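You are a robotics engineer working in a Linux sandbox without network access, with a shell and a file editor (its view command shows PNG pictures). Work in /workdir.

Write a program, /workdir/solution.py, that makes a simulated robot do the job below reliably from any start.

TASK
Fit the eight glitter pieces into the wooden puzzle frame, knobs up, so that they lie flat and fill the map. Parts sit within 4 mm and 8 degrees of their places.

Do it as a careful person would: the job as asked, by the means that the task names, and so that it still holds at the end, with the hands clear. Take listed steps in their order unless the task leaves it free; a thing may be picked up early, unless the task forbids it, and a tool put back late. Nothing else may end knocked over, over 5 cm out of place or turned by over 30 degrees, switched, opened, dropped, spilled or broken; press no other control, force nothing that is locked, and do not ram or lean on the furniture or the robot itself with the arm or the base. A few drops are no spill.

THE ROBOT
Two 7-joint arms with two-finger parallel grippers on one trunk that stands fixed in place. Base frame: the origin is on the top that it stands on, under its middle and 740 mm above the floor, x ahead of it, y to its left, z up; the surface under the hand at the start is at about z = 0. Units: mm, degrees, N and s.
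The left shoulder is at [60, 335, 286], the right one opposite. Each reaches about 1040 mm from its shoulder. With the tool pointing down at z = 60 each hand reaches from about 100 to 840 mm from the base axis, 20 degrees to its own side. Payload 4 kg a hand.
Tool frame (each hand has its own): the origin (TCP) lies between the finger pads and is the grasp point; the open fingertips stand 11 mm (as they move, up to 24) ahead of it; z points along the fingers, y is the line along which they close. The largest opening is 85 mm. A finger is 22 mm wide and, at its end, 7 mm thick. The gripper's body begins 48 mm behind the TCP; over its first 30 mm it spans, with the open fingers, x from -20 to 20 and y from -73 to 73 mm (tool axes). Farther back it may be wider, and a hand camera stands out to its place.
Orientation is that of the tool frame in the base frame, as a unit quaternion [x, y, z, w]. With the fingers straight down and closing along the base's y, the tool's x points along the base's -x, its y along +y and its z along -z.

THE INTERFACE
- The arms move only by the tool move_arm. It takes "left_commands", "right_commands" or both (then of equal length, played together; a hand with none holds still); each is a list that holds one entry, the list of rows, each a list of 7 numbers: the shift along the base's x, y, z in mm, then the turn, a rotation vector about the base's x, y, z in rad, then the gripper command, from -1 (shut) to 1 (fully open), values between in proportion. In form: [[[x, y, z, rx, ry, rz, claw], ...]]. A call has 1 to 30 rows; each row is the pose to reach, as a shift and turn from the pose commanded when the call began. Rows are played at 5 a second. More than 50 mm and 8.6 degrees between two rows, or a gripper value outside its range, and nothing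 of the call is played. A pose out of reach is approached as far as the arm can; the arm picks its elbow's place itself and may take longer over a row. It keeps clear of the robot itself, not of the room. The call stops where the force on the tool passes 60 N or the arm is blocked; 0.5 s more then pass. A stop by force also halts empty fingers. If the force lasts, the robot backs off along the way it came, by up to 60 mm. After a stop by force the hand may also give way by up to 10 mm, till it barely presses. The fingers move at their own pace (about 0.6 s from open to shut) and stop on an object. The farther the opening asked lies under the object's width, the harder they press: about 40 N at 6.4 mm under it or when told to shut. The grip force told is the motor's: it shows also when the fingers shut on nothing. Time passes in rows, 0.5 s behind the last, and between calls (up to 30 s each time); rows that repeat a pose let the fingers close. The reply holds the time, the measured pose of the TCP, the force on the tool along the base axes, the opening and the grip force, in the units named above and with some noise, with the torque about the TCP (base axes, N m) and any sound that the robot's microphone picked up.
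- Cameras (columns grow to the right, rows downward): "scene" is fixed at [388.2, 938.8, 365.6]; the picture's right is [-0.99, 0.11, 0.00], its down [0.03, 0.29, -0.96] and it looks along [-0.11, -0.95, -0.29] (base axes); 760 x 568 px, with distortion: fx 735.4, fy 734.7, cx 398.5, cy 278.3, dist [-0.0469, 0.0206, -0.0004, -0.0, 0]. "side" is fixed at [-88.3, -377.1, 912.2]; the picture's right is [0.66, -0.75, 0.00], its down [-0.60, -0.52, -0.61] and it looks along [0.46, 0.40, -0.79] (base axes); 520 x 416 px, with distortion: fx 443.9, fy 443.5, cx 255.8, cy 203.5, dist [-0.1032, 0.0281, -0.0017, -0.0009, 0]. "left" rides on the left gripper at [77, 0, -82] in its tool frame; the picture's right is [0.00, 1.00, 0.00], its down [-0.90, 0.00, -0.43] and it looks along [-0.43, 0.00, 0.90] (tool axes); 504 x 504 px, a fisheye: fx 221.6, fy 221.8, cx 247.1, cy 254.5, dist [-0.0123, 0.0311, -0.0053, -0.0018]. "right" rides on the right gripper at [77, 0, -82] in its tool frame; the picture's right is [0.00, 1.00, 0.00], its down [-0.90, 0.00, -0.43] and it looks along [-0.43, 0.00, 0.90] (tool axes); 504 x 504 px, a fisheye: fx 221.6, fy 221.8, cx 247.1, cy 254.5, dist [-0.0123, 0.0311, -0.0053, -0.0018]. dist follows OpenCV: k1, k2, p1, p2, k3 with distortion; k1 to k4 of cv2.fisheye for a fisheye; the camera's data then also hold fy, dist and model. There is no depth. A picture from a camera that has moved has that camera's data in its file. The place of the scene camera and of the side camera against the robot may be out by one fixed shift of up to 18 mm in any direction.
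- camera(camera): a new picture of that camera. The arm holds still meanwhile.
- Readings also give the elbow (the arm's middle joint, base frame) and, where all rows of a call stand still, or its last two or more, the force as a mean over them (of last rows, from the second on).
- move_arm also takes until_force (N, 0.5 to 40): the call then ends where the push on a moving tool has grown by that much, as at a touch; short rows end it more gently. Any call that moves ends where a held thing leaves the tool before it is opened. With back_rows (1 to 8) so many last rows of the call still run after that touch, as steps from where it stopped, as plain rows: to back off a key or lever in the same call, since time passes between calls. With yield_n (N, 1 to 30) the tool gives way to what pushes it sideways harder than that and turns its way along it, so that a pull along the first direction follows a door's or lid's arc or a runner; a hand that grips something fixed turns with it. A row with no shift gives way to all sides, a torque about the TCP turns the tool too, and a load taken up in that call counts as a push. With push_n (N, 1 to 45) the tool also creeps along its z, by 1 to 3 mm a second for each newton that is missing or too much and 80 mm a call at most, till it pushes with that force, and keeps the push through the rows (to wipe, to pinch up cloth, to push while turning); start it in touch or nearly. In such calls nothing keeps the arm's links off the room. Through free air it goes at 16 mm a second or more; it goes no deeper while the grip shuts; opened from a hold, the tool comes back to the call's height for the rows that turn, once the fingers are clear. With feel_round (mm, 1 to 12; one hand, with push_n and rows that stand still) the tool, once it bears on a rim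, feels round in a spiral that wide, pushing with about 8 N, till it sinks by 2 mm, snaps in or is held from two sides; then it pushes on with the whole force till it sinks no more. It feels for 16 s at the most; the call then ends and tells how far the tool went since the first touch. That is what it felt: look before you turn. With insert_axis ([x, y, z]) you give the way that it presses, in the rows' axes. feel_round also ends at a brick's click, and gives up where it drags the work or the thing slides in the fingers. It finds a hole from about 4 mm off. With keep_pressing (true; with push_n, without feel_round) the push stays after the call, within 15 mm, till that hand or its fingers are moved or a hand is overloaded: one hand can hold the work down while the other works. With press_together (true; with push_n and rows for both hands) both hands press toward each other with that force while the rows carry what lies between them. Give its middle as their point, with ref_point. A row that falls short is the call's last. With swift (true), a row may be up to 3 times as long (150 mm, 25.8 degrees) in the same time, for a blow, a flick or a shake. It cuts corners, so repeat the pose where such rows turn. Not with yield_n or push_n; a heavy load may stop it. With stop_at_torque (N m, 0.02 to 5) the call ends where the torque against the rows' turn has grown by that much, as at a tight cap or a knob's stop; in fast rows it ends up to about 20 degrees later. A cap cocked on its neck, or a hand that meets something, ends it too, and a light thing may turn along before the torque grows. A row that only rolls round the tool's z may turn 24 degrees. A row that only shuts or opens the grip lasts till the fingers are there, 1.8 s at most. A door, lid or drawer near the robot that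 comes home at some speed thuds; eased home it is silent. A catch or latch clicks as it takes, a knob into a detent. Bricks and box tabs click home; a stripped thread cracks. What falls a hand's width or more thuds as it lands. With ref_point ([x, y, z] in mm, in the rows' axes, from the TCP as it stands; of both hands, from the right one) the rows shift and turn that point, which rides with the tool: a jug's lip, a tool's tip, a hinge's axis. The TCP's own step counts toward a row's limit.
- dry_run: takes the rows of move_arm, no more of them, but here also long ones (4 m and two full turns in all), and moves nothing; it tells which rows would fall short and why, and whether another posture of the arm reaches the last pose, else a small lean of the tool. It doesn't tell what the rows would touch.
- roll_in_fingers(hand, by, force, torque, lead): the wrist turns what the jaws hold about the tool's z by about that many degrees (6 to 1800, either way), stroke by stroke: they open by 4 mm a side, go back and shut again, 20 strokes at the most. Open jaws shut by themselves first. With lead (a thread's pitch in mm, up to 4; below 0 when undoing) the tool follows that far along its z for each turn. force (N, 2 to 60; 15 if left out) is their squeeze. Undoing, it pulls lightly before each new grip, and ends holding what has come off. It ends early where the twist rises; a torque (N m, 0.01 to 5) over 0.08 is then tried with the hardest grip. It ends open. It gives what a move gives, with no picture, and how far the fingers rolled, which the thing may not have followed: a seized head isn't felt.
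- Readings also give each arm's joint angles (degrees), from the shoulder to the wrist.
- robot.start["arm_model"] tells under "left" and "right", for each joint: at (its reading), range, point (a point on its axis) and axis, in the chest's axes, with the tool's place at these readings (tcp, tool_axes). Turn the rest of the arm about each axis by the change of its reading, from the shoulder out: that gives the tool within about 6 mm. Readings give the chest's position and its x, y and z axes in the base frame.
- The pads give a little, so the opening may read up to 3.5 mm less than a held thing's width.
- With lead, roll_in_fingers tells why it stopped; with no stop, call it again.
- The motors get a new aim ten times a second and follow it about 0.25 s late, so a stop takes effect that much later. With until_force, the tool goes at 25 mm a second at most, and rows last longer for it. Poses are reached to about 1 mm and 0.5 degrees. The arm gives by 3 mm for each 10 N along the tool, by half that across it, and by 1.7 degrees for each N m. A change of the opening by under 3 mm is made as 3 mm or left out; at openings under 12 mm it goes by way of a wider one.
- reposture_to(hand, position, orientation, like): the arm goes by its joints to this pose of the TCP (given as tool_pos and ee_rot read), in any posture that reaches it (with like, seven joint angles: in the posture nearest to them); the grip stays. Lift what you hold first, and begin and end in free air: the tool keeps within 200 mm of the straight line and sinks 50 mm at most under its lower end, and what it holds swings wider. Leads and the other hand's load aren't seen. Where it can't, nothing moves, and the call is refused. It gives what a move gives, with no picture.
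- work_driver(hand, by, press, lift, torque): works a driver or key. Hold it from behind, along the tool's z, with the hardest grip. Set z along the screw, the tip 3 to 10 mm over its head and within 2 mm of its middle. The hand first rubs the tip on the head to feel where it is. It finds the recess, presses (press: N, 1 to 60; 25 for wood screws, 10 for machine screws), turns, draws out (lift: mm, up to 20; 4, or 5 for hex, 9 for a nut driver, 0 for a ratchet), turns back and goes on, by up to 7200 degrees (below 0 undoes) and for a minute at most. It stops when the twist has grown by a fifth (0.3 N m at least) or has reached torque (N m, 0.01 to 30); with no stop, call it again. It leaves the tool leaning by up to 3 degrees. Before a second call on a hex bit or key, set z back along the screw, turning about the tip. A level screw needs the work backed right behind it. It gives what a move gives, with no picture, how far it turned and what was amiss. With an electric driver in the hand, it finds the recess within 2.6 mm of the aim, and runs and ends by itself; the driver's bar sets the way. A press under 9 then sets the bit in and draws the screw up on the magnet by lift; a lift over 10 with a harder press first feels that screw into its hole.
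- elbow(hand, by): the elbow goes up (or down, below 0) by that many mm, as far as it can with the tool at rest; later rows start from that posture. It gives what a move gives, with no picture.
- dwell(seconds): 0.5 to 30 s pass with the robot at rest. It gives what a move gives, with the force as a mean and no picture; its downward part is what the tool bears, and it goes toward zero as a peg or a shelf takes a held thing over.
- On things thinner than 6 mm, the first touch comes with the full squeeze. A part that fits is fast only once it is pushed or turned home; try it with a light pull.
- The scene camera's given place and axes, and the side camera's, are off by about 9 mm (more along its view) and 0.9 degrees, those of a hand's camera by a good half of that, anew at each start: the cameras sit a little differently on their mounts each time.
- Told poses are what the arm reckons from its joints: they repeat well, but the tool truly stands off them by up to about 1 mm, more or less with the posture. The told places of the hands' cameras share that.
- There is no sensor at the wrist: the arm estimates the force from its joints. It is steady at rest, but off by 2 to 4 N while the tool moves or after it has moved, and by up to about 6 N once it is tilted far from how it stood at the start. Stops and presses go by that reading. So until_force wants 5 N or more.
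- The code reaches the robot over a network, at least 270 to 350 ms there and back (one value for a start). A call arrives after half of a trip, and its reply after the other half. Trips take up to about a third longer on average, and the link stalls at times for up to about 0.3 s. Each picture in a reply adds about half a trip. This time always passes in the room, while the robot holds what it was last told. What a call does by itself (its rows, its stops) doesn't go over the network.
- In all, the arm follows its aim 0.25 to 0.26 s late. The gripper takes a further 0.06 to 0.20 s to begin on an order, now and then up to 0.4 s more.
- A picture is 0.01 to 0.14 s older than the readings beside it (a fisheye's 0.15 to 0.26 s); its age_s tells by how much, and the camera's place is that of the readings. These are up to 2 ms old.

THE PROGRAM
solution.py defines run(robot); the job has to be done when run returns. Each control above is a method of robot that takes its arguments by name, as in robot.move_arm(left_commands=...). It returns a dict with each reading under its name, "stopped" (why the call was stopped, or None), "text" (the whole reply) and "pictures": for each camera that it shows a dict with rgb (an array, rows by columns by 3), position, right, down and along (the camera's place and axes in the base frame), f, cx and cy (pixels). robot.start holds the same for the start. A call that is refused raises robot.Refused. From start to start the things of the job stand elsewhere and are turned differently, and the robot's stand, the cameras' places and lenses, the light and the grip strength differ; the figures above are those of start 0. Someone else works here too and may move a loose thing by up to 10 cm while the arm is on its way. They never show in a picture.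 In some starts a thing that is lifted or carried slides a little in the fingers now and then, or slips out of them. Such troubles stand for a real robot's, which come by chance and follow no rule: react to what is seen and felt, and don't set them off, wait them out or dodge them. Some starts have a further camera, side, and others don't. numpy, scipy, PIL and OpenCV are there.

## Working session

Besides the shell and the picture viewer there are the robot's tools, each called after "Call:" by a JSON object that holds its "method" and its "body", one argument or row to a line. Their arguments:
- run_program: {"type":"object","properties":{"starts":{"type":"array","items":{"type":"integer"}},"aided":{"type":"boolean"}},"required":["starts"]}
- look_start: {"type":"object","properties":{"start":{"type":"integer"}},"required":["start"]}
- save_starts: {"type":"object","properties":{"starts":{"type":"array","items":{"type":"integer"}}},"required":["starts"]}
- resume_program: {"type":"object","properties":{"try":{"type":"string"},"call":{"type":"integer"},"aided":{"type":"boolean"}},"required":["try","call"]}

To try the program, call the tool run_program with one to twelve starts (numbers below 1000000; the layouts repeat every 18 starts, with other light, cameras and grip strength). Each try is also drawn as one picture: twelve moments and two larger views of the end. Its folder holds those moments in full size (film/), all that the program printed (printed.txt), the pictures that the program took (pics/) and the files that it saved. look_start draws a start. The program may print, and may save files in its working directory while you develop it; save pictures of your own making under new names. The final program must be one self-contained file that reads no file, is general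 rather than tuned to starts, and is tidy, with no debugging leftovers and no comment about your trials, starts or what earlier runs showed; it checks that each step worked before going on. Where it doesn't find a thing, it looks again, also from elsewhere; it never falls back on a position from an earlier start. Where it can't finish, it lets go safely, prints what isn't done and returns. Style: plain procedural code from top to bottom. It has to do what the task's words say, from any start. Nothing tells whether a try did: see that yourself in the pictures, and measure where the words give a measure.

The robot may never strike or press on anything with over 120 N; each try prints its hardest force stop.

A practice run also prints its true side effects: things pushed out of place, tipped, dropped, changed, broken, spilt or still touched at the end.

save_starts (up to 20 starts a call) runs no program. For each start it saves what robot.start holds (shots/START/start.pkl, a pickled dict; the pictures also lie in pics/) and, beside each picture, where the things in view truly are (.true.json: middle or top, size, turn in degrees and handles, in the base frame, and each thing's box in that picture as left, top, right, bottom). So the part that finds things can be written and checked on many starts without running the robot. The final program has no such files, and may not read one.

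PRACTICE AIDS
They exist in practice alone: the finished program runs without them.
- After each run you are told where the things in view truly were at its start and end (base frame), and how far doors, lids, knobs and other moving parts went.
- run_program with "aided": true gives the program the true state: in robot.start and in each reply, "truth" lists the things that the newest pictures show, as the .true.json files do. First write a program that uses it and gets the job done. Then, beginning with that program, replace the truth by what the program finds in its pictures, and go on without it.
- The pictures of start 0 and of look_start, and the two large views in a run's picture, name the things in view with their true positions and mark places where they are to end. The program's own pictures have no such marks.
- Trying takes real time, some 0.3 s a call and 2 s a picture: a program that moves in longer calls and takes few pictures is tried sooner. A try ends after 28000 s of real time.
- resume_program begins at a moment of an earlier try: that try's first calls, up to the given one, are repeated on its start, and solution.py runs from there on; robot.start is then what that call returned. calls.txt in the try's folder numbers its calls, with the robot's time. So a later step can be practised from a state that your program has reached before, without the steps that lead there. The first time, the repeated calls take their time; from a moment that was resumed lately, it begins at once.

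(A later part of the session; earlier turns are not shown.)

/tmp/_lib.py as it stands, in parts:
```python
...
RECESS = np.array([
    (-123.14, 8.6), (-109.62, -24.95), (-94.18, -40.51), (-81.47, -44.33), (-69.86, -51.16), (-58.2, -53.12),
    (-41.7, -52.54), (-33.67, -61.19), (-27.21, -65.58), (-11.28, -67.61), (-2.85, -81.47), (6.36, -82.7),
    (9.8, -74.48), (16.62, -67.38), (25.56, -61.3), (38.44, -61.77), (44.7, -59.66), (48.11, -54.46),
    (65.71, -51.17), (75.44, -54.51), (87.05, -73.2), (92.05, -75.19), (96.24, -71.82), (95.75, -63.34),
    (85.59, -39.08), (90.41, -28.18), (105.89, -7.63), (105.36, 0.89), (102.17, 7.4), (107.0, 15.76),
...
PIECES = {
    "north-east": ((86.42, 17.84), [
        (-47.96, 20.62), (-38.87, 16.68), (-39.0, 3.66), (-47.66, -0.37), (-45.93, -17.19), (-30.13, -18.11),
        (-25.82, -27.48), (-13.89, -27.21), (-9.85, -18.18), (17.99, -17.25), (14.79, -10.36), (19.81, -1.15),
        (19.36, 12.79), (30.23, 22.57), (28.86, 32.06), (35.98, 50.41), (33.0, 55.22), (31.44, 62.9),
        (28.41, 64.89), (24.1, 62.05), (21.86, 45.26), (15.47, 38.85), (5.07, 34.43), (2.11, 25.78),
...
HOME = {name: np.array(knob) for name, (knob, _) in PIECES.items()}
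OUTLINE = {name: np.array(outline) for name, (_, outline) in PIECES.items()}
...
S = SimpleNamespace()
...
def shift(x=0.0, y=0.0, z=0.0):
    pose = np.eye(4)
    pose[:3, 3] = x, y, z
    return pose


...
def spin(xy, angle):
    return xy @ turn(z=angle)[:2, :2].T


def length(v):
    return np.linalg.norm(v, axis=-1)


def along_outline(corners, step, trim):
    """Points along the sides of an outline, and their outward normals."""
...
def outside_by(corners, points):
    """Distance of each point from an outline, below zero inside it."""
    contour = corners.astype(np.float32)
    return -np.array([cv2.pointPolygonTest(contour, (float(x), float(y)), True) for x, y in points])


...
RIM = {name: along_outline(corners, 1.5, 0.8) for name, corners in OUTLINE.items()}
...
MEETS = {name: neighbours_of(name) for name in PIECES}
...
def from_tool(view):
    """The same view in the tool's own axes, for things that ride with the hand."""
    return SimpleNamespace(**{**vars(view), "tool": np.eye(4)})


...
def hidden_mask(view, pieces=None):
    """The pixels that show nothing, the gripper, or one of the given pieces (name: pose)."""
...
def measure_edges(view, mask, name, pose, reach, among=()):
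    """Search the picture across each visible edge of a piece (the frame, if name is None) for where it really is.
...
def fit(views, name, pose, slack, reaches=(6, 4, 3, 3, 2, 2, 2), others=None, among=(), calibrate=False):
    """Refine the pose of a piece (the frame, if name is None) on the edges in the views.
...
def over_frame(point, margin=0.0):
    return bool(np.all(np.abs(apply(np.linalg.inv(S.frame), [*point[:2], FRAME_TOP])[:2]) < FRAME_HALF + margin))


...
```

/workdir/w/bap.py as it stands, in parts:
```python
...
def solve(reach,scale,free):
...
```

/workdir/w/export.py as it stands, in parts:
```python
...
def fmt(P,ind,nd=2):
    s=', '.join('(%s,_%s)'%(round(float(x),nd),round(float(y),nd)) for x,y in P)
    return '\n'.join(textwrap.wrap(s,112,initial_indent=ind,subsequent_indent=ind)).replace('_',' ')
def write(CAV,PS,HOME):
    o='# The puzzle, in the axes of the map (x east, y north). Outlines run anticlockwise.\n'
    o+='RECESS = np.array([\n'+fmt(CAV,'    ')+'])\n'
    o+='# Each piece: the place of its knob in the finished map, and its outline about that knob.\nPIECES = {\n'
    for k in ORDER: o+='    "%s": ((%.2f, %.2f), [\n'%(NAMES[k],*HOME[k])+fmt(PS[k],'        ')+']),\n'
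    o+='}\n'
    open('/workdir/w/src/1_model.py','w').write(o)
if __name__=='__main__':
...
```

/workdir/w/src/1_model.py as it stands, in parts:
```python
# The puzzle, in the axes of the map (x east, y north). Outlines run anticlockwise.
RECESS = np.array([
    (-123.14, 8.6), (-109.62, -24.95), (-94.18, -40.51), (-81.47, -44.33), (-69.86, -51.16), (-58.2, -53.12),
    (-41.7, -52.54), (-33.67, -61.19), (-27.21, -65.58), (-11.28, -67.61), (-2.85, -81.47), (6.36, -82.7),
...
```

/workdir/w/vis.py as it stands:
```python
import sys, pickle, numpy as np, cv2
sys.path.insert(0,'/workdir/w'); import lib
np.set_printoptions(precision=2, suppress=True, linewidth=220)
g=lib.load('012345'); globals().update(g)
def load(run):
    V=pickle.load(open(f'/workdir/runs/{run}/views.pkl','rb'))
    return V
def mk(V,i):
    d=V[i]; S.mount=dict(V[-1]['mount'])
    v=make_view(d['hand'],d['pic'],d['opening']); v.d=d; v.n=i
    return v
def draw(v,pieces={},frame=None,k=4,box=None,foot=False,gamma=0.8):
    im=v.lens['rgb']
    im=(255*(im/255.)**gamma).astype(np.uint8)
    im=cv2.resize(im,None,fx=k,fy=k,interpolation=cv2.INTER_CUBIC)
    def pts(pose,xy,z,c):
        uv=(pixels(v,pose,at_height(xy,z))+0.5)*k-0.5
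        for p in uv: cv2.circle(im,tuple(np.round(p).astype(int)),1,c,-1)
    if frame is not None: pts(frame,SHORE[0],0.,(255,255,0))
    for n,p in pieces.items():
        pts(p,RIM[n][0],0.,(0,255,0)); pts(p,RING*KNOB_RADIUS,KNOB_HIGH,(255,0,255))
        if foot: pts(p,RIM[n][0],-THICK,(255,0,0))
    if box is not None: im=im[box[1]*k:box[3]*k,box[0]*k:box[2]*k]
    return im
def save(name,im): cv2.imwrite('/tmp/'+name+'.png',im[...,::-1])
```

```bash
cd /workdir/w; cat > held.py <<'EOF'
# collect in-hand sequences
from vis import *
import glob,re
def sequences(run):
    V=load(run); L=open(f'/workdir/runs/{run}/log.txt').read().split('\n')
    touches=[(float(l.split()[0]),float(l.split('height')[1].split()[0])) for l in L if ' touch ' in l]
    seqs=[]
    for i,d in enumerate(V):
        if d['held'] and (d['by'].startswith('pick_up') or d['by'].startswith('look_while')):
            if d['by'].startswith('pick_up'): seqs.append(dict(name=d['held'][0],pose=d['held'][1],ids=[],V=V,run=run))
            seqs[-1]['ids'].append(i)
    for s in seqs:
        t0=V[s['ids'][0]]['time']; j=s['ids'][-1]+1; t1=V[j]['time'] if j<len(V) else 1e9
        s['touch']=[h for t,h in touches if t0<t<t1]
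    return seqs
def toolchange(p0,p1,piv=10):
    a=p0@shift(z=piv); b=p1@shift(z=piv)
    return np.r_[b[:3,3]-a[:3,3], Rotation.from_matrix(b[:3,:3]@a[:3,:3].T).as_rotvec(degrees=True)]
EOF
cat > t21.py <<'EOF'
from held import *
import pickle
R=[]
for run in sorted(glob.glob('/workdir/runs/010_*')):
    run=run.split('/')[-1]
    for s in sequences(run):
        p0=s['pose']; rows=[]; pf=p0
        for i in s['ids'][:3]:
            v=from_tool(mk(s['V'],i))
            if v.opening<8: continue
            (a,sa),(b,sb)=(max((fit([v],s['name'],pf,sl,w+(3,3,2,2)) for w in ((),(8,6,5,4))),key=lambda r:r[1]) for sl in ([2,2,0.02,0.02,0.02,3],[3,3,4,6,6,4]))
            pf=a
            rows.append(np.r_[toolchange(p0,a)[[0,1,5]],sa,toolchange(p0,b),sb])
        R.append((run[4:],s['name'],np.array(rows),s['touch']))
pickle.dump(R,open('/tmp/R.pkl','wb'))
for k in range(3):
    A=np.array([r[2][k] for r in R if len(r[2])>k])
    print(k,len(A),'med',np.median(A,0),'\n     mad',1.48*np.median(abs(A-np.median(A,0)),0))
for run,n,rows,t in R:
    if len(rows) and (abs(rows[:,0]).max()>1.2 or abs(rows[:,2]).max()>1.5 or rows[:,3].min()<0.7):
        print(run,n,t[:4]); print(rows)
EOF
time python3 t21.py
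```

```text
0 120 med [ 0.09  0.11 -0.01  0.88  0.    0.12  0.27 -0.06 -0.21  0.    0.91] 
     mad [0.37 0.33 0.31 0.07 0.53 0.43 0.82 1.1  1.22 0.35 0.07]
1 95 med [-0.04  0.13  0.03  0.87  0.17  0.09 -0.29 -0.14 -0.8  -0.02  0.93] 
     mad [0.39 0.29 0.36 0.09 0.4  0.35 0.72 1.18 1.41 0.54 0.05]
2 95 med [-0.01  0.09  0.06  0.91  0.18  0.09 -0.4  -0.03 -0.68 -0.    0.95] 
     mad [0.35 0.34 0.32 0.07 0.46 0.33 0.83 1.1  1.17 0.65 0.05]
start18 northern plains [0.26]
[[-0.49 -0.53 -0.04  0.8  -1.29 -0.98  1.62 -0.42 -2.02 -0.05  0.94]
 [-0.51 -0.91  1.72  0.87 -0.27 -1.22 -0.47 -1.26 -3.58  1.2   0.95]
 [-0.68 -0.91  1.98  0.86 -0.33 -1.36 -0.38 -1.82 -2.76  1.35  0.94]]
start18 north-west [0.31]
[[-0.03 -0.47 -0.19  0.9   0.01 -0.45  0.11  0.11 -1.71 -0.02  0.96]
 [ 0.62 -0.7  -2.81  0.93  0.14 -0.9   0.99 -0.87 -1.9  -3.08  0.96]
 [ 0.58 -0.63 -2.93  0.92  0.4  -0.64  0.49  0.17 -2.25 -2.66  0.97]]
start19 gulf [-0.44]
[[ 0.49  0.08 -0.43  0.69  0.27  0.4   0.35  0.72 -0.54 -0.25  0.82]
 [-0.49  0.27 -0.51  0.86 -0.02 -0.17 -0.42 -1.54 -0.72 -0.51  0.96]
 [-0.48  0.1  -0.43  0.79  0.18 -0.09 -1.18 -0.6  -1.31 -0.38  0.95]]
start19 northern plains [-1.53]
[[-0.19  0.01  0.29  0.74 -0.   -0.52  0.25 -1.62 -0.92  0.33  0.8 ]
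 [-0.51 -0.11  0.07  0.62 -0.31  0.22  0.    1.59 -1.69  0.31  0.76]
 [-0.64 -0.11 -0.14  0.82 -0.47  0.27 -0.18  1.78 -1.07  0.2   0.84]]
start20 lakes [0.76]
[[ 3.   -0.26  2.8   0.21  1.72  2.46  6.46  3.22  0.08 -2.91  0.6 ]
 [ 5.86 -0.1  -1.71  0.51  1.22 -1.22  8.14 -6.75  2.3  -0.95  0.56]
 [ 6.08 -0.3  -1.16  0.46  2.83  1.9   4.58  3.8  -3.51 -1.5   0.64]]
start20 northern plains [-1.79]
[[ 2.6  -1.38  0.73  0.46 -1.92  0.02  6.71  0.19 -0.19  0.55  0.83]
 [ 1.18  1.99  1.46  0.46 -1.65  0.02  6.4  -1.42 -3.26 -0.51  0.82]
 [ 2.69  1.63 -1.4   0.56 -1.73 -0.05  6.36 -1.06 -0.01 -0.23  0.89]]
start20 southern plains [-0.11]
[[ 0.58 -0.11  0.21  0.84 -0.24  0.18  0.71  0.02  0.75 -0.31  0.86]
 [ 0.17  0.27  3.27  0.86  0.52  0.56 -0.22  1.41 -1.44  3.75  0.92]
 [-0.    0.09  3.51  0.97  0.41  0.03 -0.7  -0.27 -0.67  3.5   0.99]]
start20 north-west []
[[ 0.32 -0.89 -0.86  0.45 -1.89 -0.58  9.65  5.95 -5.6   4.99  1.  ]]
start20 north-west [2.59]
[[ 0.38  0.47 -0.44  0.89  0.57  0.11 -0.37 -0.86 -0.84 -0.02  0.89]
 [ 1.02  0.09 -3.54  0.86  0.05  0.29  2.03  0.28 -1.25 -4.16  0.99]
 [ 0.85  0.11 -3.34  0.85 -0.12  0.14  2.11 -0.36 -1.14 -4.06  1.  ]]
start21 lakes [0.34]
[[ 0.36 -0.29  0.15  0.7   0.33  0.23 -0.95  1.35  2.71  0.94  0.78]
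 [-0.05 -0.06 -2.13  0.76 -0.15  0.22 -0.26  0.39  1.95 -1.93  0.83]
 [-0.04 -0.02 -2.16  0.78 -0.95  0.01  1.16 -0.95  2.04 -2.3   0.9 ]]
start21 gulf [0.12]
[[ 1.15 -0.12 -0.23  0.79  0.89  0.05  0.51  0.49 -0.88 -0.14  0.77]
 [ 0.4  -0.02 -2.68  0.88  0.46 -0.2  -0.08 -0.66 -0.8  -2.7   0.9 ]
 [ 0.34 -0.12 -2.6   0.79  0.54 -0.22 -0.02  3.03 -3.2  -1.79  0.85]]
start21 northern plains [0.79]
[[-0.03  0.51  0.75  0.92  0.35 -0.43 -0.44 -4.61 -0.38  0.08  0.89]
 [ 2.1   0.63  2.48  0.53  0.84  0.21  2.01 -3.25 -2.86  2.78  0.83]
 [ 1.81 -0.1   3.78  0.69  0.35  0.07  2.93 -1.94 -0.76  3.51  0.98]]
start24 south-east [2.5]
[[ 0.33  0.14 -0.1   0.92  0.13  0.29  0.36  0.31  1.56 -0.44  0.95]
 [ 1.68  0.28  3.59  0.84  0.18  0.33  2.54 -0.29 -1.1   3.62  0.97]
 [ 1.66  0.41  3.47  0.91  0.25  0.37  2.33  0.19 -1.01  3.83  0.99]]
start24 gulf [0.3]
[[-0.24  0.12 -0.03  0.79 -0.84  0.11  1.26  1.19 -0.01  0.33  0.86]
 [-0.17  0.06  1.71  0.95  0.07  0.24 -0.15  0.57 -0.8   1.94  0.94]
 [-0.18  0.09  1.72  0.88 -0.41  0.    0.76 -0.72 -1.49  1.4   0.91]]
start24 northern plains [-0.24]
[[-0.   -0.26 -0.17  0.95 -0.15 -0.15  0.36  0.69 -0.63 -0.03  0.93]
 [ 0.01 -0.27 -0.32  0.92 -0.09 -0.24  0.35  0.46 -0.65 -0.17  0.91]
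 [ 0.05 -0.08  2.43  0.88 -0.21 -0.36  0.81  0.15 -1.53  2.19  0.86]]
start24 south-west [12.96, 12.54, 12.55, 12.69]
[[ 0.75 -0.12  3.5   0.83 -0.38 -0.24  1.57 -0.43  1.47  3.35  0.97]
 [ 2.41 -0.41  4.53  0.72  0.58 -0.17  3.16 -0.28  3.13  4.64  0.9 ]
 [ 2.41 -0.39  4.38  0.69  0.7  -0.2   2.96 -0.69  3.8   4.31  0.9 ]]
start25 north-east [-0.21]
[[ 0.51  0.3   0.01  0.92  0.89  0.15 -0.59 -0.79 -1.49  0.02  0.92]
 [ 0.1   0.4  -1.93  0.91  0.07  0.4  -0.02 -0.12 -2.12 -1.88  0.97]
 [-0.09  0.49 -2.14  0.95  0.1   0.48 -0.32 -0.16 -2.17 -2.01  0.98]]
start25 lakes [5.61, 5.53, 5.62, 5.75]
[[ 3.28 -0.31  6.66  0.47  4.33  0.79 -6.4   8.04  0.55  5.19  0.51]
 [ 3.11 -0.51  6.94  0.55  0.81  0.07  7.77 -6.66 -6.83  6.35  0.89]
 [ 3.18 -0.36  6.65  0.51  5.77 -0.58 -3.81  2.58 -4.4   7.45  0.6 ]]
start25 gulf [0.43]
[[-0.34  0.62  0.15  0.86 -0.56  0.51  0.43 -0.37 -0.67 -0.24  0.91]
 [-0.4   0.52 -0.13  0.66  0.8   0.58 -1.91 -0.06 -0.15 -0.4   0.91]
 [-0.38  1.02  0.26  0.89  0.03  0.47 -0.47 -1.6  -0.91 -0.83  0.93]]
start25 northern plains [-0.38]
[[ 0.52 -0.23 -0.09  0.84  0.22  0.13  0.67  1.29 -0.17  0.08  0.86]
 [ 0.37  0.02 -0.08  0.68 -0.07 -0.07  1.52  1.49 -2.9   0.34  0.76]
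 [ 0.38 -0.09 -0.11  0.81 -0.02 -0.19  1.31  0.73 -2.39 -0.05  0.79]]
start25 south-west [1.44]
[[ 0.48  0.33 -0.69  0.9   1.64  0.48 -1.62  0.54 -0.25 -0.42  0.9 ]
 [ 0.67  0.13  3.92  0.94 -0.   -0.02  1.06 -1.16  0.32  3.46  0.97]
 [ 0.56  0.12  3.89  0.96  0.09  0.12  0.9  -0.17 -0.66  3.85  0.99]]
start27 south-east [1.31]
[[ 0.24 -0.42 -0.01  0.89 -0.04 -0.45  0.46 -0.14  0.7  -0.06  0.9 ]
 [ 0.73 -0.05  2.36  0.87  0.2  -0.23  0.97 -1.28 -0.67  2.12  0.97]
 [ 0.67 -0.1   2.44  0.97  0.24  0.17  0.82  0.64 -0.68  2.66  0.97]]
start27 northern plains [-1.99]
[[ 1.08 -0.13  0.11  0.71  1.37  0.24 -1.02  1.3  -4.1   0.18  0.82]
 [-0.16 -0.11  0.1   0.66  0.08 -0.15 -0.59 -0.09 -2.68 -0.02  0.81]
 [-0.21 -0.2  -0.03  0.82  0.11 -0.17 -0.76  0.3  -2.33  0.02  0.88]]
start27 north-west [0.91]
[[ 4.1  -0.01  0.3   0.38 -0.29 -0.14  7.34 -1.94  0.03 -5.37  0.93]
 [ 2.2  -1.5  -0.5   0.54  0.02  0.01  6.55 -1.13 -1.33 -5.43  0.99]
 [ 3.26 -1.11 -2.5   0.58 -0.22 -0.15  6.38 -1.57 -0.71 -5.15  0.91]]
start27 south-west [0.7]
[[ 0.35  0.17 -0.03  0.85  0.7   0.04 -0.62 -0.11  1.19  0.19  0.9 ]
 [ 0.36  0.08  2.61  0.96  0.13  0.19  0.48  0.87 -0.83  3.14  0.95]
 [ 0.33  0.01  2.66  1.    0.08  0.17  0.54  1.01 -0.52  3.18  1.  ]]
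start28 gulf [6.18, 6.48, 6.18, 6.21]
[[ 0.77 -0.35 -0.08  0.65 -0.13  0.47  1.54  1.04 -1.02  0.01  0.87]
 [-0.13 -0.2   0.06  0.8  -0.42  0.89  1.    0.4   0.01 -1.11  0.77]
 [-0.03 -0.58  0.18  0.71  0.07 -0.45 -0.05  1.72 -1.9   0.48  0.85]]
start28 north-west [-0.77]
[[ 1.04  0.12 -0.03  0.66  1.53 -0.25 -1.7  -1.56  1.1   0.06  0.78]
 [-0.6   0.2   0.28  0.74 -0.27  0.06 -0.72 -0.9  -2.46 -0.03  0.93]
 [-0.58  0.2   0.04  0.91  0.14  0.24 -1.32 -0.95  0.84 -0.4   0.96]]
real	0m37.875s
user	0m34.644s
sys	0m1.049s
```

```bash
cd /workdir/w; cat > t22.py <<'EOF'
from vis import *
S.seated={}
for n in PIECES:
    pts=along_outline(OUTLINE[n],0.4,0.0)[0]+HOME[n]
    out=[]
    for o in ['frame',*PIECES]:
        if o==n: continue
        g=-outside_by(RECESS,pts) if o=='frame' else outside_by(OUTLINE[o]+HOME[o],pts)
        if g.min()<2: out.append('%s min %.2f at %s med %.2f'%(o[:9],g.min(),pts[g.argmin()].round(),np.median(g[g<2])))
    print(n,'|',' | '.join(out))
k=5
im=np.full((190*k,270*k,3),255,np.uint8)
def P(p): return np.round((p*[1,-1]+[135,95])*k*16).astype(np.int32)
cv2.polylines(im,[P(RECESS)],True,(0,0,0),1,cv2.LINE_AA,4)
for n in PIECES: cv2.polylines(im,[P(OUTLINE[n]+HOME[n])],True,(255,0,0),1,cv2.LINE_AA,4)
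save('a',im)
EOF
python3 t22.py; for s in 19 26 27; do grep "seated" ../runs/010_start$s/log.txt | tail -2 | cut -c1-330; done
```

```text
north-east | frame min 0.12 at [111.  80.] med 0.98 | south-eas min 0.59 at [ 61. -10.] med 1.02 | lakes min 0.68 at [38. 39.] med 1.00 | gulf min 1.67 at [41.  1.] med 1.82
south-east | frame min -0.11 at [ 43. -60.] med 0.86 | north-eas min 0.59 at [ 61. -10.] med 1.02 | lakes min 1.48 at [41. -1.] med 1.66 | gulf min 0.67 at [ 42. -18.] med 0.89
lakes | frame min 0.35 at [17. 60.] med 0.61 | north-eas min 0.68 at [38. 39.] med 1.00 | south-eas min 1.48 at [39.  1.] med 1.65 | gulf min 0.64 at [2. 2.] med 0.81 | northern  min 0.53 at [-15.   5.] med 0.90 | southern  min 1.76 at [-15.   4.] med 1.78
gulf | frame min 0.31 at [-11. -67.] med 0.74 | north-eas min 1.67 at [39. -0.] med 1.82 | south-eas min 0.67 at [ 41. -18.] med 0.88 | lakes min 0.64 at [2. 2.] med 0.80 | northern  min 1.01 at [-15.   3.] med 1.36 | southern  min 0.59 at [-16. -14.] med 0.97
northern plains | frame min 0.55 at [-22.  60.] med 0.77 | lakes min 0.52 at [-15.   4.] med 0.91 | gulf min 1.01 at [-15.   4.] med 1.35 | southern  min 0.16 at [-49.  -4.] med 0.90 | north-wes min 0.09 at [-62.  41.] med 0.91 | south-wes min 1.40 at [-69.   6.] med 1.56
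southern plains | frame min 0.55 at [-41. -52.] med 0.81 | lakes min 1.77 at [-16.   3.] med 1.78 | gulf min 0.58 at [-16. -15.] med 0.96 | northern  min 0.14 at [-49.  -4.] med 0.88 | north-wes min 1.92 at [-69.   5.] med 1.93 | south-wes min 0.92 at [-67. -31.] med 0.98
north-west | frame min 0.73 at [-120.   31.] med 0.87 | northern  min 0.11 at [-63.  41.] med 0.91 | southern  min 1.91 at [-71.   6.] med 1.93 | south-wes min 0.72 at [-85.   7.] med 1.01
south-west | frame min 0.33 at [-68. -51.] med 0.93 | northern  min 1.41 at [-70.   5.] med 1.57 | southern  min 0.92 at [-68. -32.] med 0.98 | north-wes min 0.72 at [-85.   6.] med 1.02
 654 seated {'nwest': [-0.0, 0.6, -0.7], 'sains': [1.1, 0.4, 0.2], 'nains': [0.2, 0.6, 0.0], 'ggulf': [0.7, 0.7, 0.2], 'lakes': [0.2, 0.6, -0.2], 'seast': [0.3, 0.2, -0.9], 'neast': [0.4, 0.2, -0.3]}
 718 seated {'swest': [0.4, 0.5, -0.7], 'nwest': [0.3, 0.6, 0.2], 'sains': [0.5, 0.6, 0.1], 'nains': [-0.1, 0.5, -0.1], 'ggulf': [0.1, 0.7, 0.2], 'lakes': [-0.3, 0.5, -0.1], 'seast': [-0.3, 0.3, -0.7], 'neast': [-0.1, 0.3, -0.2]}
 609 seated {'nwest': [-0.0, 0.6, 0.0], 'sains': [0.8, 0.2, 0.0], 'nains': [0.4, 0.5, 0.2], 'ggulf': [0.8, 0.6, 0.3], 'lakes': [0.4, 0.4, -0.1], 'seast': [0.3, 0.0, -0.5], 'neast': [0.4, -0.1, -0.2]}
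 676 seated {'swest': [-0.4, -0.3, 0.3], 'nwest': [-0.4, 0.6, 0.2], 'sains': [0.5, 0.4, 0.1], 'nains': [0.4, 0.6, -0.1], 'ggulf': [0.7, 0.6, 0.3], 'lakes': [0.3, 0.3, -0.1], 'seast': [0.2, 0.0, -0.2], 'neast': [0.2, 0.1, -0.2]}
 840 seated {'nwest': [0.1, 0.8, -0.5], 'sains': [0.8, 0.2, -0.5], 'nains': [0.2, 0.5, -0.1], 'ggulf': [0.7, 0.5, 0.1], 'lakes': [0.2, 0.6, -0.1], 'seast': [0.2, -0.1, -0.7], 'neast': [0.0, 0.4, 0.1]}
 907 seated {'swest': [0.1, 0.2, -0.1], 'nwest': [-0.1, 0.4, -0.4], 'sains': [0.4, 0.1, -0.1], 'nains': [0.2, 0.5, 0.0], 'ggulf': [0.6, 0.4, 0.1], 'lakes': [-0.0, 0.4, -0.2], 'seast': [-0.1, -0.1, -0.5], 'neast': [-0.2, 0.4, 0.1]}
```

View /tmp/a.png

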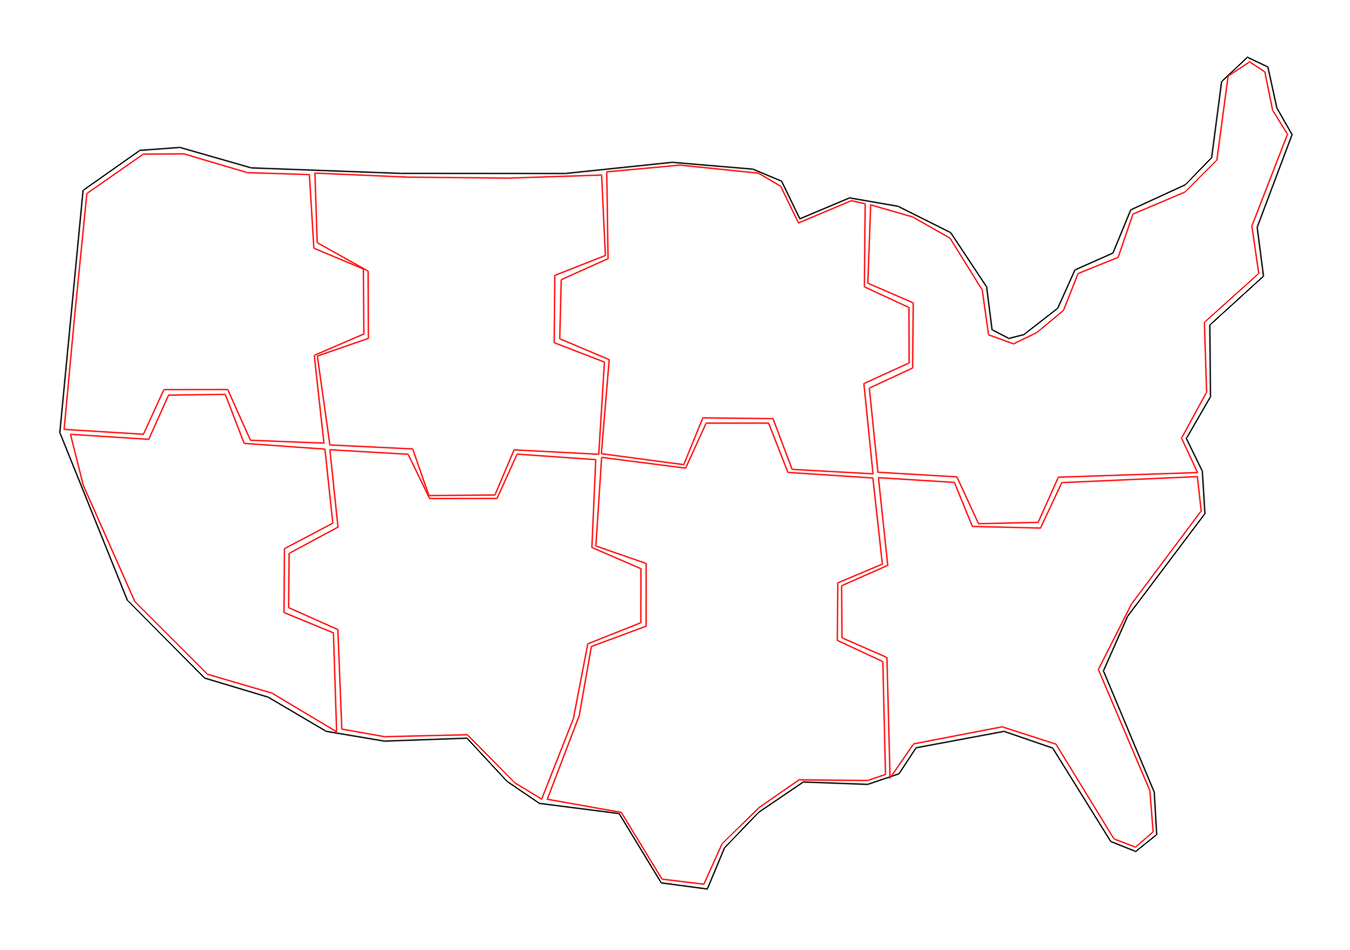

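```bash
cd /workdir/w; cat > t23.py <<'EOF'
# gather per-point residuals (mm, outward) for pieces and the recess
from held import *
import pickle, collections
RES=collections.defaultdict(list)
def gather(views,name,pose,key):
    for v in views:
        m=measure_edges(v,hidden_mask(v),name,pose,2)
        if m is None: continue
        sl=(m.thing[:,:2]*m.rows[:,3:5]).sum(1)
        ok=(abs(m.miss)<1.9)&(abs(sl)>0.7)&(m.clarity>0.6)
        RES[key].append(np.column_stack([m.rows,m.miss/sl,sl])[ok])
for run in sorted(glob.glob('/workdir/runs/010_*')):
    run=run.split('/')[-1]; V=load(run)
    if run.endswith('29'): continue
    for i,d in enumerate(V):
        if d['held'] and d['by'].startswith('pick_up') and V[i-1]['by'].startswith('pick_up'):
            n=d['held'][0]
            if n not in V[i-1]['loose']: continue
            p=V[i-1]['loose'][n]; S.frame=V[i-1]['frame']
            if over_frame(p[:2,3],20): continue
            vs=[mk(V,i-2),mk(V,i-1)]
            p,s=fit(vs,n,p,[3,3,4,5,5,4],(4,3,3,2,2))
            if s>0.8: gather(vs,n,p,n)
    for s in sequences(run):
        if not s['touch'] or abs(s['touch'][0])>1.2: continue
        for i in s['ids'][:2]:
            v=from_tool(mk(V,i))
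            p,sh=fit([v],s['name'],s['pose'],[1,1,0.1,0.15,0.15,1.5],(4,3,3,2,2))
            if sh>0.82: gather([v],s['name'],p,s['name'])
    for ids in ((1,2,3,4,5),(7,8,9,10,11)):
        vs=[mk(V,i) for i in ids]
        for v in vs:
            p,s=fit([v],None,V[ids[-1]+1]['frame'],[1,1,0.3,0.2,0.2,1],(3,2,2))
            if s>0.8: gather([v],None,p,'frame')
RES={k:np.vstack(v) for k,v in RES.items()}
pickle.dump(RES,open('/tmp/RES.pkl','wb'))
for k,r in RES.items():
    print(k,len(r),*['z=%.1f w=%.1f: n %d med %.2f sd %.2f'%(z,w,len(a),np.median(a[:,7]),a[:,7].std()) for z,w in sorted({(a,b) for a,b in r[:,[2,6]]}) for a in [r[(r[:,2]==z)&(r[:,6]==w)]]],sep=' | ')
EOF
time python3 t23.py; cat src/1_model.py | tail -42
```

```text
north-east | 7982 | z=-8.5 w=0.2: n 1379 med -0.01 sd 0.41 | z=0.0 w=0.5: n 1796 med 0.06 sd 0.23 | z=0.0 w=1.0: n 4403 med 0.05 sd 0.28 | z=16.5 w=0.7: n 404 med -0.05 sd 0.33
south-east | 6687 | z=-8.5 w=0.2: n 1018 med -0.03 sd 0.50 | z=0.0 w=0.5: n 1320 med -0.02 sd 0.29 | z=0.0 w=1.0: n 3931 med -0.00 sd 0.34 | z=16.5 w=0.7: n 418 med -0.03 sd 0.34
northern plains | 5584 | z=-8.5 w=0.2: n 591 med -0.29 sd 0.47 | z=0.0 w=0.5: n 858 med -0.08 sd 0.39 | z=0.0 w=1.0: n 3714 med -0.05 sd 0.42 | z=16.5 w=0.7: n 421 med -0.06 sd 0.40
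southern plains | 6085 | z=-8.5 w=0.2: n 939 med -0.34 sd 0.43 | z=0.0 w=0.5: n 1157 med 0.05 sd 0.23 | z=0.0 w=1.0: n 3594 med 0.02 sd 0.28 | z=16.5 w=0.7: n 395 med 0.11 sd 0.29
north-west | 6468 | z=-8.5 w=0.2: n 524 med -0.18 sd 0.44 | z=0.0 w=0.5: n 890 med -0.02 sd 0.28 | z=0.0 w=1.0: n 4465 med -0.06 sd 0.29 | z=16.5 w=0.7: n 589 med 0.07 sd 0.30
south-west | 4657 | z=-8.5 w=0.2: n 699 med -0.08 sd 0.43 | z=0.0 w=0.5: n 1110 med 0.02 sd 0.22 | z=0.0 w=1.0: n 2462 med -0.03 sd 0.35 | z=16.5 w=0.7: n 386 med 0.01 sd 0.34
frame | 43823 | z=-6.4 w=1.0: n 21742 med -0.04 sd 0.26 | z=0.0 w=1.0: n 22081 med -0.04 sd 0.27
lakes | 4299 | z=-8.5 w=0.2: n 462 med -0.04 sd 0.47 | z=0.0 w=0.5: n 639 med -0.04 sd 0.30 | z=0.0 w=1.0: n 2873 med -0.03 sd 0.34 | z=16.5 w=0.7: n 325 med -0.00 sd 0.37
gulf | 4168 | z=-8.5 w=0.2: n 322 med -0.19 sd 0.50 | z=0.0 w=0.5: n 588 med -0.07 sd 0.31 | z=0.0 w=1.0: n 2948 med -0.01 sd 0.38 | z=16.5 w=0.7: n 310 med -0.01 sd 0.32
# Each piece: the place of its knob in the finished map, and its outline about that knob.
PIECES = {
    "north-east": ((86.42, 17.84), [
        (-47.96, 20.62), (-38.87, 16.68), (-39.0, 3.66), (-47.66, -0.37), (-45.93, -17.19), (-30.13, -18.11),
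        (-25.82, -27.48), (-13.89, -27.21), (-9.85, -18.18), (17.99, -17.25), (14.79, -10.36), (19.81, -1.15),
        (19.36, 12.79), (30.23, 22.57), (28.86, 32.06), (35.98, 50.41), (33.0, 55.22), (31.44, 62.9),
        (28.41, 64.89), (24.1, 62.05), (21.86, 45.26), (15.47, 38.85), (5.07, 34.43), (2.11, 25.78),
        (-5.91, 22.55), (-8.82, 15.19), (-14.17, 10.73), (-18.81, 8.49), (-23.81, 10.3), (-25.07, 19.26),
        (-31.52, 29.63), (-38.98, 33.87), (-47.38, 36.28)]),
    "south-east": ((61.95, -30.40), [
        (-19.5, 12.42), (-28.72, 8.35), (-28.65, -2.06), (-19.66, -6.0), (-19.04, -30.1), (-14.33, -23.27),
        (3.39, -19.86), (14.14, -23.32), (25.75, -42.29), (30.05, -43.92), (33.57, -40.88), (32.92, -32.63),
        (22.63, -8.4), (29.25, 4.7), (43.19, 23.31), (42.42, 30.17), (15.31, 28.98), (11.05, 19.89),
        (-2.57, 20.21), (-6.17, 29.02), (-21.36, 29.96)]),
    "lakes": ((8.18, 34.94), [
        (-21.67, 8.43), (-31.03, 4.22), (-31.33, -7.59), (-21.44, -11.76), (-23.0, -30.58), (-6.53, -32.77),
        (-2.71, -23.42), (11.32, -23.57), (15.14, -33.72), (31.32, -34.6), (29.5, -16.56), (38.55, -12.43),
        (38.51, -1.34), (29.6, 2.8), (29.76, 19.4), (26.99, 20.02), (16.42, 15.57), (12.84, 22.92),
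        (8.38, 25.53), (-7.28, 27.14), (-21.93, 25.78)]),
    "gulf": ((12.08, -42.78), [
        (-28.01, 28.68), (-17.96, 25.19), (-17.96, 12.64), (-28.9, 8.58), (-31.33, -5.23), (-37.72, -21.97),
        (-22.92, -24.6), (-14.78, -37.94), (-6.41, -38.96), (-2.75, -30.86), (4.62, -23.65), (12.63, -18.08),
        (26.32, -18.22), (29.92, -17.02), (29.38, 5.57), (20.28, 9.81), (20.38, 21.3), (29.29, 25.05),
        (27.39, 42.28), (10.39, 43.4), (6.54, 53.27), (-5.95, 53.25), (-10.05, 44.25), (-26.85, 46.4)]),
    "northern plains": ((-43.08, 22.43), [
        (-28.58, 24.14), (-18.4, 18.45), (-18.34, 5.0), (-28.54, 1.46), (-26.05, -16.32), (-9.48, -17.12),
        (-6.23, -26.44), (6.97, -26.33), (10.79, -17.3), (27.73, -18.18), (28.87, 0.26), (18.82, 4.13),
        (18.94, 17.58), (29.05, 21.57), (28.3, 37.66), (9.63, 37.05), (-10.46, 37.24), (-29.03, 38.05)]),
    "southern plains": ((-43.75, -28.25), [
        (-23.75, 17.93), (-33.53, 12.67), (-33.62, 1.82), (-23.77, -2.56), (-22.99, -22.46), (-14.43, -23.99),
        (2.13, -23.6), (11.63, -33.22), (16.99, -36.46), (23.33, -20.37), (26.21, -5.41), (36.83, -1.2),
        (36.84, 9.61), (27.03, 13.86), (27.8, 31.43), (12.07, 32.53), (8.06, 23.66), (-5.42, 23.64),
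        (-9.73, 32.5), (-25.38, 33.4)]),
    "north-west": ((-95.79, 40.05), [
        (-24.43, -8.7), (-26.48, -30.82), (-10.62, -31.8), (-6.54, -22.87), (6.23, -22.85), (10.78, -33.0),
        (25.48, -33.58), (23.54, -16.03), (33.46, -11.75), (33.37, 1.26), (23.46, 5.41), (22.57, 20.14),
        (10.17, 20.53), (-2.52, 24.28), (-10.63, 24.22), (-21.94, 16.35)]),
    "south-west": ((-95.23, -9.06), [
        (-23.22, 7.12), (-12.89, -16.18), (1.63, -30.69), (14.53, -34.46), (27.46, -42.19), (26.82, -22.42),
        (16.93, -18.34), (17.02, -5.58), (26.69, -0.48), (25.12, 14.34), (8.96, 15.48), (5.19, 25.29),
        (-6.16, 25.14), (-10.12, 16.3), (-25.77, 17.3)]),
}
real	0m13.707s
user	0m12.692s
sys	0m0.937s
```

```bash
cd /workdir/w; cp src/1_model.py model_v1.py; cat > t24.py <<'EOF'
from vis import *
import pickle, textwrap
RES=pickle.load(open('/tmp/RES.pkl','rb'))
O={**{n:OUTLINE[n].copy() for n in PIECES},'frame':RECESS.copy()}; H={**HOME,'frame':np.zeros(2)}
idx={}; N=0
for n in O: idx[n]=N; N+=2*len(O[n])+3
GP,GF=N,N+1; N+=2
def nearest(c,p):
    a=c; b=np.roll(c,-1,0); w=b-a; t=np.clip(((p-a)*w).sum(1)/(w*w).sum(1),0,1); d=length(a+t[:,None]*w-p); i=d.argmin()
    u=w[i]/length(w[i]); return i,t[i],d[i],np.array([u[1],-u[0]])
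def row(n,p,rigid):
    i,t,d,nn=nearest(O[n],p); r=np.zeros(N); j=(i+1)%len(O[n])
    r[idx[n]+2*i:idx[n]+2*i+2]+=(1-t)*nn; r[idx[n]+2*j:idx[n]+2*j+2]+=t*nn
    if rigid and n!='frame':
        k=idx[n]+2*len(O[n]); r[k:k+2]=nn; r[k+2]=np.radians(1)*(p[0]*nn[1]-p[1]*nn[0])
    return r,t,d,nn
A=[];B=[]; knob={}
for n,R in RES.items():
    top=R[(R[:,2]==0)|((n=='frame')&(R[:,2]<0))]
    for p in np.unique(top[:,:2],axis=0):
        r,t,d,nn=row(n,p,False)
        if d>0.1: continue
        x=top[(top[:,0]==p[0])&(top[:,1]==p[1])][:,7]
        w=1/np.sqrt(0.1**2+0.35**2/len(x))
        i=nearest(O[n],p)[0]; L=length(O[n][(i+1)%len(O[n])]-O[n][i])
        if min(t,1-t)*L<2.0: w*=0.4
        A.append(r*w);B.append(np.median(x)*w)
    if n!='frame':
        c=R[R[:,2]>10]; knob[n]=np.linalg.lstsq(np.c_[c[:,3:5],np.ones(len(c))],c[:,7],rcond=None)[0]
nd=len(A)
for n in PIECES:
    for p,nn,o in zip(*RIM[n],MEETS[n]):
        r,t,d,_=row(n,p,True); q=p+H[n]-H[o]
        r2,t2,d2,n2=row(o,q,True)
        if abs(nn@n2)<0.97 or t2 in (0,1) or d2>2: continue
        gap=-outside_by(O[o],[q])[0] if o=='frame' else outside_by(O[o],[q])[0]
        rr=-r+(r2 if o=='frame' else -r2); rr[GF if o=='frame' else GP]=-1
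        w=1/(0.12 if o=='frame' else 0.15)
        A.append(rr*w);B.append(-gap*w)
A=np.array(A);B=np.array(B); reg=np.full(N,1/0.6**2); reg[[GP,GF]]=0
W=np.ones(len(B))
for _ in range(5):
    x=np.linalg.solve(A.T@(A*W[:,None])+np.diag(reg),A.T@(W*B)); e=A@x-B; W=1/(1+(e/2)**2)
print('gaps',x[[GP,GF]],'data rms',B[:nd].std(),e[:nd].std(),'gap rms',e[nd:].std())
def fmt(c,ind): 
    s=', '.join('(%s,_%s)'%(round(float(a),2),round(float(b),2)) for a,b in c)
    return '\n'.join(textwrap.wrap(s,118,initial_indent=' '*ind,subsequent_indent=' '*ind)).replace('_',' ')
out='# The puzzle, in the axes of the map (x east, y north). Outlines run anticlockwise.\nRECESS = np.array([\n'
out+=fmt(O['frame']+x[idx['frame']:idx['frame']+2*len(RECESS)].reshape(-1,2),4)+'])\n# Each piece: the place of its knob in the finished map, and its outline about that knob.\nPIECES = {\n'
for n in PIECES:
    k=idx[n]+2*len(O[n]); d=x[idx[n]:k].reshape(-1,2); kn=knob[n][:2]
    print(n,'max move',length(d).max().round(2),'rigid',x[k:k+3],'knob',knob[n])
    c=spin(O[n]+d-kn,x[k+2]); h=H[n]+x[k:k+2]+kn
    out+='    "%s": ((%.2f, %.2f), [\n%s]),\n'%(n,*h,fmt(c,8))
open('src/1_model.py','w').write(out+'}\n')
EOF
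python3 t24.py; python3 t23.py | cut -c1-140; python3 t24.py; python3 t22.py
```

```text
gaps [1.01 0.76] data rms 0.8512898331525978 0.61707329936793 gap rms 0.28479315893179913
north-east max move 0.81 rigid [0.02 0.03 0.02] knob [-0.04 -0.2  -0.08]
south-east max move 1.3 rigid [ 0.06 -0.07  0.1 ] knob [ 0.02  0.01 -0.08]
lakes max move 0.77 rigid [-0.02 -0.    0.04] knob [-0.12 -0.02 -0.07]
gulf max move 0.62 rigid [ 0.05 -0.03  0.  ] knob [ 0.15 -0.02 -0.03]
northern plains max move 1.02 rigid [-0.04  0.06  0.08] knob [ 0.07 -0.2  -0.07]
southern plains max move 0.78 rigid [-0.01  0.03  0.06] knob [-0.07  0.03  0.12]
north-west max move 0.4 rigid [-0.05  0.11 -0.11] knob [-0.03 -0.02  0.07]
south-west max move 0.65 rigid [-0.12  0.05 -0.15] knob [-0.02  0.01  0.01]
north-east | 8110 | z=-8.5 w=0.2: n 1405 med -0.05 sd 0.40 | z=0.0 w=0.5: n 1841 med -0.01 sd 0.22 | z=0.0 w=1.0: n 4453 med -0.00 sd 0.28 |
south-east | 6764 | z=-8.5 w=0.2: n 1032 med -0.02 sd 0.46 | z=0.0 w=0.5: n 1337 med -0.01 sd 0.28 | z=0.0 w=1.0: n 3976 med 0.01 sd 0.34 | 
lakes | 5829 | z=-8.5 w=0.2: n 659 med -0.02 sd 0.50 | z=0.0 w=0.5: n 1001 med 0.01 sd 0.27 | z=0.0 w=1.0: n 3751 med 0.00 sd 0.36 | z=16.5 
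northern plains | 6139 | z=-8.5 w=0.2: n 698 med -0.29 sd 0.49 | z=0.0 w=0.5: n 1076 med -0.04 sd 0.33 | z=0.0 w=1.0: n 3925 med -0.02 sd 0.
southern plains | 6084 | z=-8.5 w=0.2: n 921 med -0.33 sd 0.43 | z=0.0 w=0.5: n 1153 med 0.04 sd 0.21 | z=0.0 w=1.0: n 3613 med -0.01 sd 0.2
north-west | 6408 | z=-8.5 w=0.2: n 509 med -0.13 sd 0.45 | z=0.0 w=0.5: n 869 med -0.02 sd 0.28 | z=0.0 w=1.0: n 4442 med -0.04 sd 0.28 | z
south-west | 4626 | z=-8.5 w=0.2: n 689 med -0.06 sd 0.43 | z=0.0 w=0.5: n 1114 med 0.00 sd 0.22 | z=0.0 w=1.0: n 2440 med -0.06 sd 0.36 | z
frame | 43745 | z=-6.4 w=1.0: n 21693 med 0.03 sd 0.26 | z=0.0 w=1.0: n 22052 med 0.01 sd 0.26
gulf | 4255 | z=-8.5 w=0.2: n 315 med -0.19 sd 0.48 | z=0.0 w=0.5: n 601 med -0.03 sd 0.29 | z=0.0 w=1.0: n 3024 med 0.02 sd 0.37 | z=16.5 w
gaps [1.05 0.77] data rms 0.6253252017463001 0.5894564149291768 gap rms 0.22779733892031034
north-east max move 0.67 rigid [ 0.01  0.   -0.01] knob [-0.02 -0.08 -0.09]
south-east max move 0.53 rigid [ 0.03 -0.03  0.03] knob [-0.02 -0.01 -0.09]
lakes max move 0.35 rigid [-0.01  0.04 -0.  ] knob [-0.06 -0.04 -0.1 ]
gulf max move 0.34 rigid [ 0.02  0.01 -0.01] knob [ 0.06  0.02 -0.04]
northern plains max move 0.21 rigid [-0.03  0.04  0.02] knob [ 0.05 -0.09 -0.09]
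southern plains max move 0.29 rigid [-0.    0.04  0.01] knob [-0.04 -0.    0.11]
north-west max move 0.23 rigid [-0.03  0.04 -0.04] knob [-0.01 -0.03  0.07]
south-west max move 0.21 rigid [-0.06  0.02 -0.02] knob [-0.03  0.02  0.01]
north-east | frame min 0.46 at [115.  83.] med 0.78 | south-eas min 1.02 at [61. -9.] med 1.04 | lakes min 1.03 at [39. 17.] med 1.05 | gulf min 1.62 at [40.  1.] med 1.77
south-east | frame min -0.70 at [ 43. -61.] med 0.76 | north-eas min 1.02 at [ 61. -10.] med 1.04 | lakes min 1.63 at [41. -1.] med 1.80 | gulf min 1.01 at [ 34. -32.] med 1.05
lakes | frame min 0.62 at [16. 60.] med 0.74 | north-eas min 1.03 at [38. 17.] med 1.05 | south-eas min 1.63 at [39.  1.] med 1.80 | gulf min 1.00 at [ 5. 11.] med 1.03 | northern  min 1.01 at [-23.  40.] med 1.05
gulf | frame min 0.68 at [ -3. -81.] med 0.76 | north-eas min 1.62 at [39. -1.] med 1.78 | south-eas min 1.01 at [ 33. -32.] med 1.05 | lakes min 1.00 at [ 6. 10.] med 1.03 | northern  min 1.29 at [-15.   3.] med 1.60 | southern  min 1.02 at [-16. -13.] med 1.07
northern plains | frame min 0.60 at [-22.  60.] med 0.77 | lakes min 1.01 at [-24.  41.] med 1.05 | gulf min 1.28 at [-16.   4.] med 1.59 | southern  min 1.02 at [-49.  -3.] med 1.06 | north-wes min 1.01 at [-71.  23.] med 1.04 | south-wes min 1.38 at [-70.   6.] med 1.53
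southern plains | frame min 0.69 at [-33. -61.] med 0.77 | gulf min 1.02 at [-17. -13.] med 1.06 | northern  min 1.02 at [-48.  -5.] med 1.06 | north-wes min 1.98 at [-69.   5.] med 1.99 | south-wes min 1.05 at [-69.   5.] med 1.06
north-west | frame min 0.75 at [-122.   10.] med 0.77 | northern  min 1.01 at [-72.  23.] med 1.04 | southern  min 1.98 at [-71.   6.] med 1.99 | south-wes min 1.06 at [-107.    8.] med 1.08
south-west | frame min 0.13 at [-68. -51.] med 0.79 | northern  min 1.38 at [-70.   5.] med 1.53 | southern  min 1.05 at [-70.   5.] med 1.06 | north-wes min 1.06 at [-107.    7.] med 1.07
```

```bash
cd /workdir/w; python3 - <<'EOF'
from vis import *
s=open('src/1_model.py').read()
for n in PIECES:
    c=OUTLINE[n]
    g=-outside_by(RECESS,c+HOME[n])
    for i in np.nonzero(g<0.55)[0]:
        a,b=c[i-1]-c[i],c[(i+1)%len(c)]-c[i]
        w=a/length(a)+b/length(b); w/=length(w)
        if g[i]<0.3: w=(a if length(a)>length(b) else b); w=w/length(w)
        p=c[i].copy()
        while -outside_by(RECESS,[p+HOME[n]])[0]<0.62: p+=0.02*w
        old='(%s, %s)'%tuple(c[i]); print(n,old,p,g[i]); assert s.count(old)==1
        s=s.replace(old,'(%s, %s)'%(round(p[0],2),round(p[1],2)))
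open('src/1_model.py','w').write(s)
EOF
python3 t22.py | cut -c1-70; awk '{print length}' src/1_model.py | sort -n | tail -1
```

```text
north-east (28.22, 65.27) [28.24 65.05] 0.43256888940618465
north-east (23.78, 61.16) [23.89 61.11] 0.5239215226931199
north-east (-47.34, 36.68) [-47.24  36.55] 0.5225025606882128
south-east (-18.88, -30.53) [-18.92 -28.99] -0.831195053553941
south-west (27.58, -42.47) [ 27.56 -41.89] 0.05953899745663523
north-east | frame min 0.62 at [46. 52.] med 0.78 | south-eas min 1.02
south-east | frame min 0.70 at [ 88. -72.] med 0.76 | north-eas min 1.
lakes | frame min 0.62 at [16. 60.] med 0.74 | north-eas min 1.03 at [
gulf | frame min 0.68 at [ -3. -81.] med 0.76 | north-eas min 1.62 at 
northern plains | frame min 0.60 at [-22.  60.] med 0.77 | lakes min 1
southern plains | frame min 0.69 at [-33. -61.] med 0.77 | gulf min 1.
north-west | frame min 0.75 at [-122.   10.] med 0.77 | northern  min 
south-west | frame min 0.65 at [-118.   -2.] med 0.80 | northern  min 
118
```

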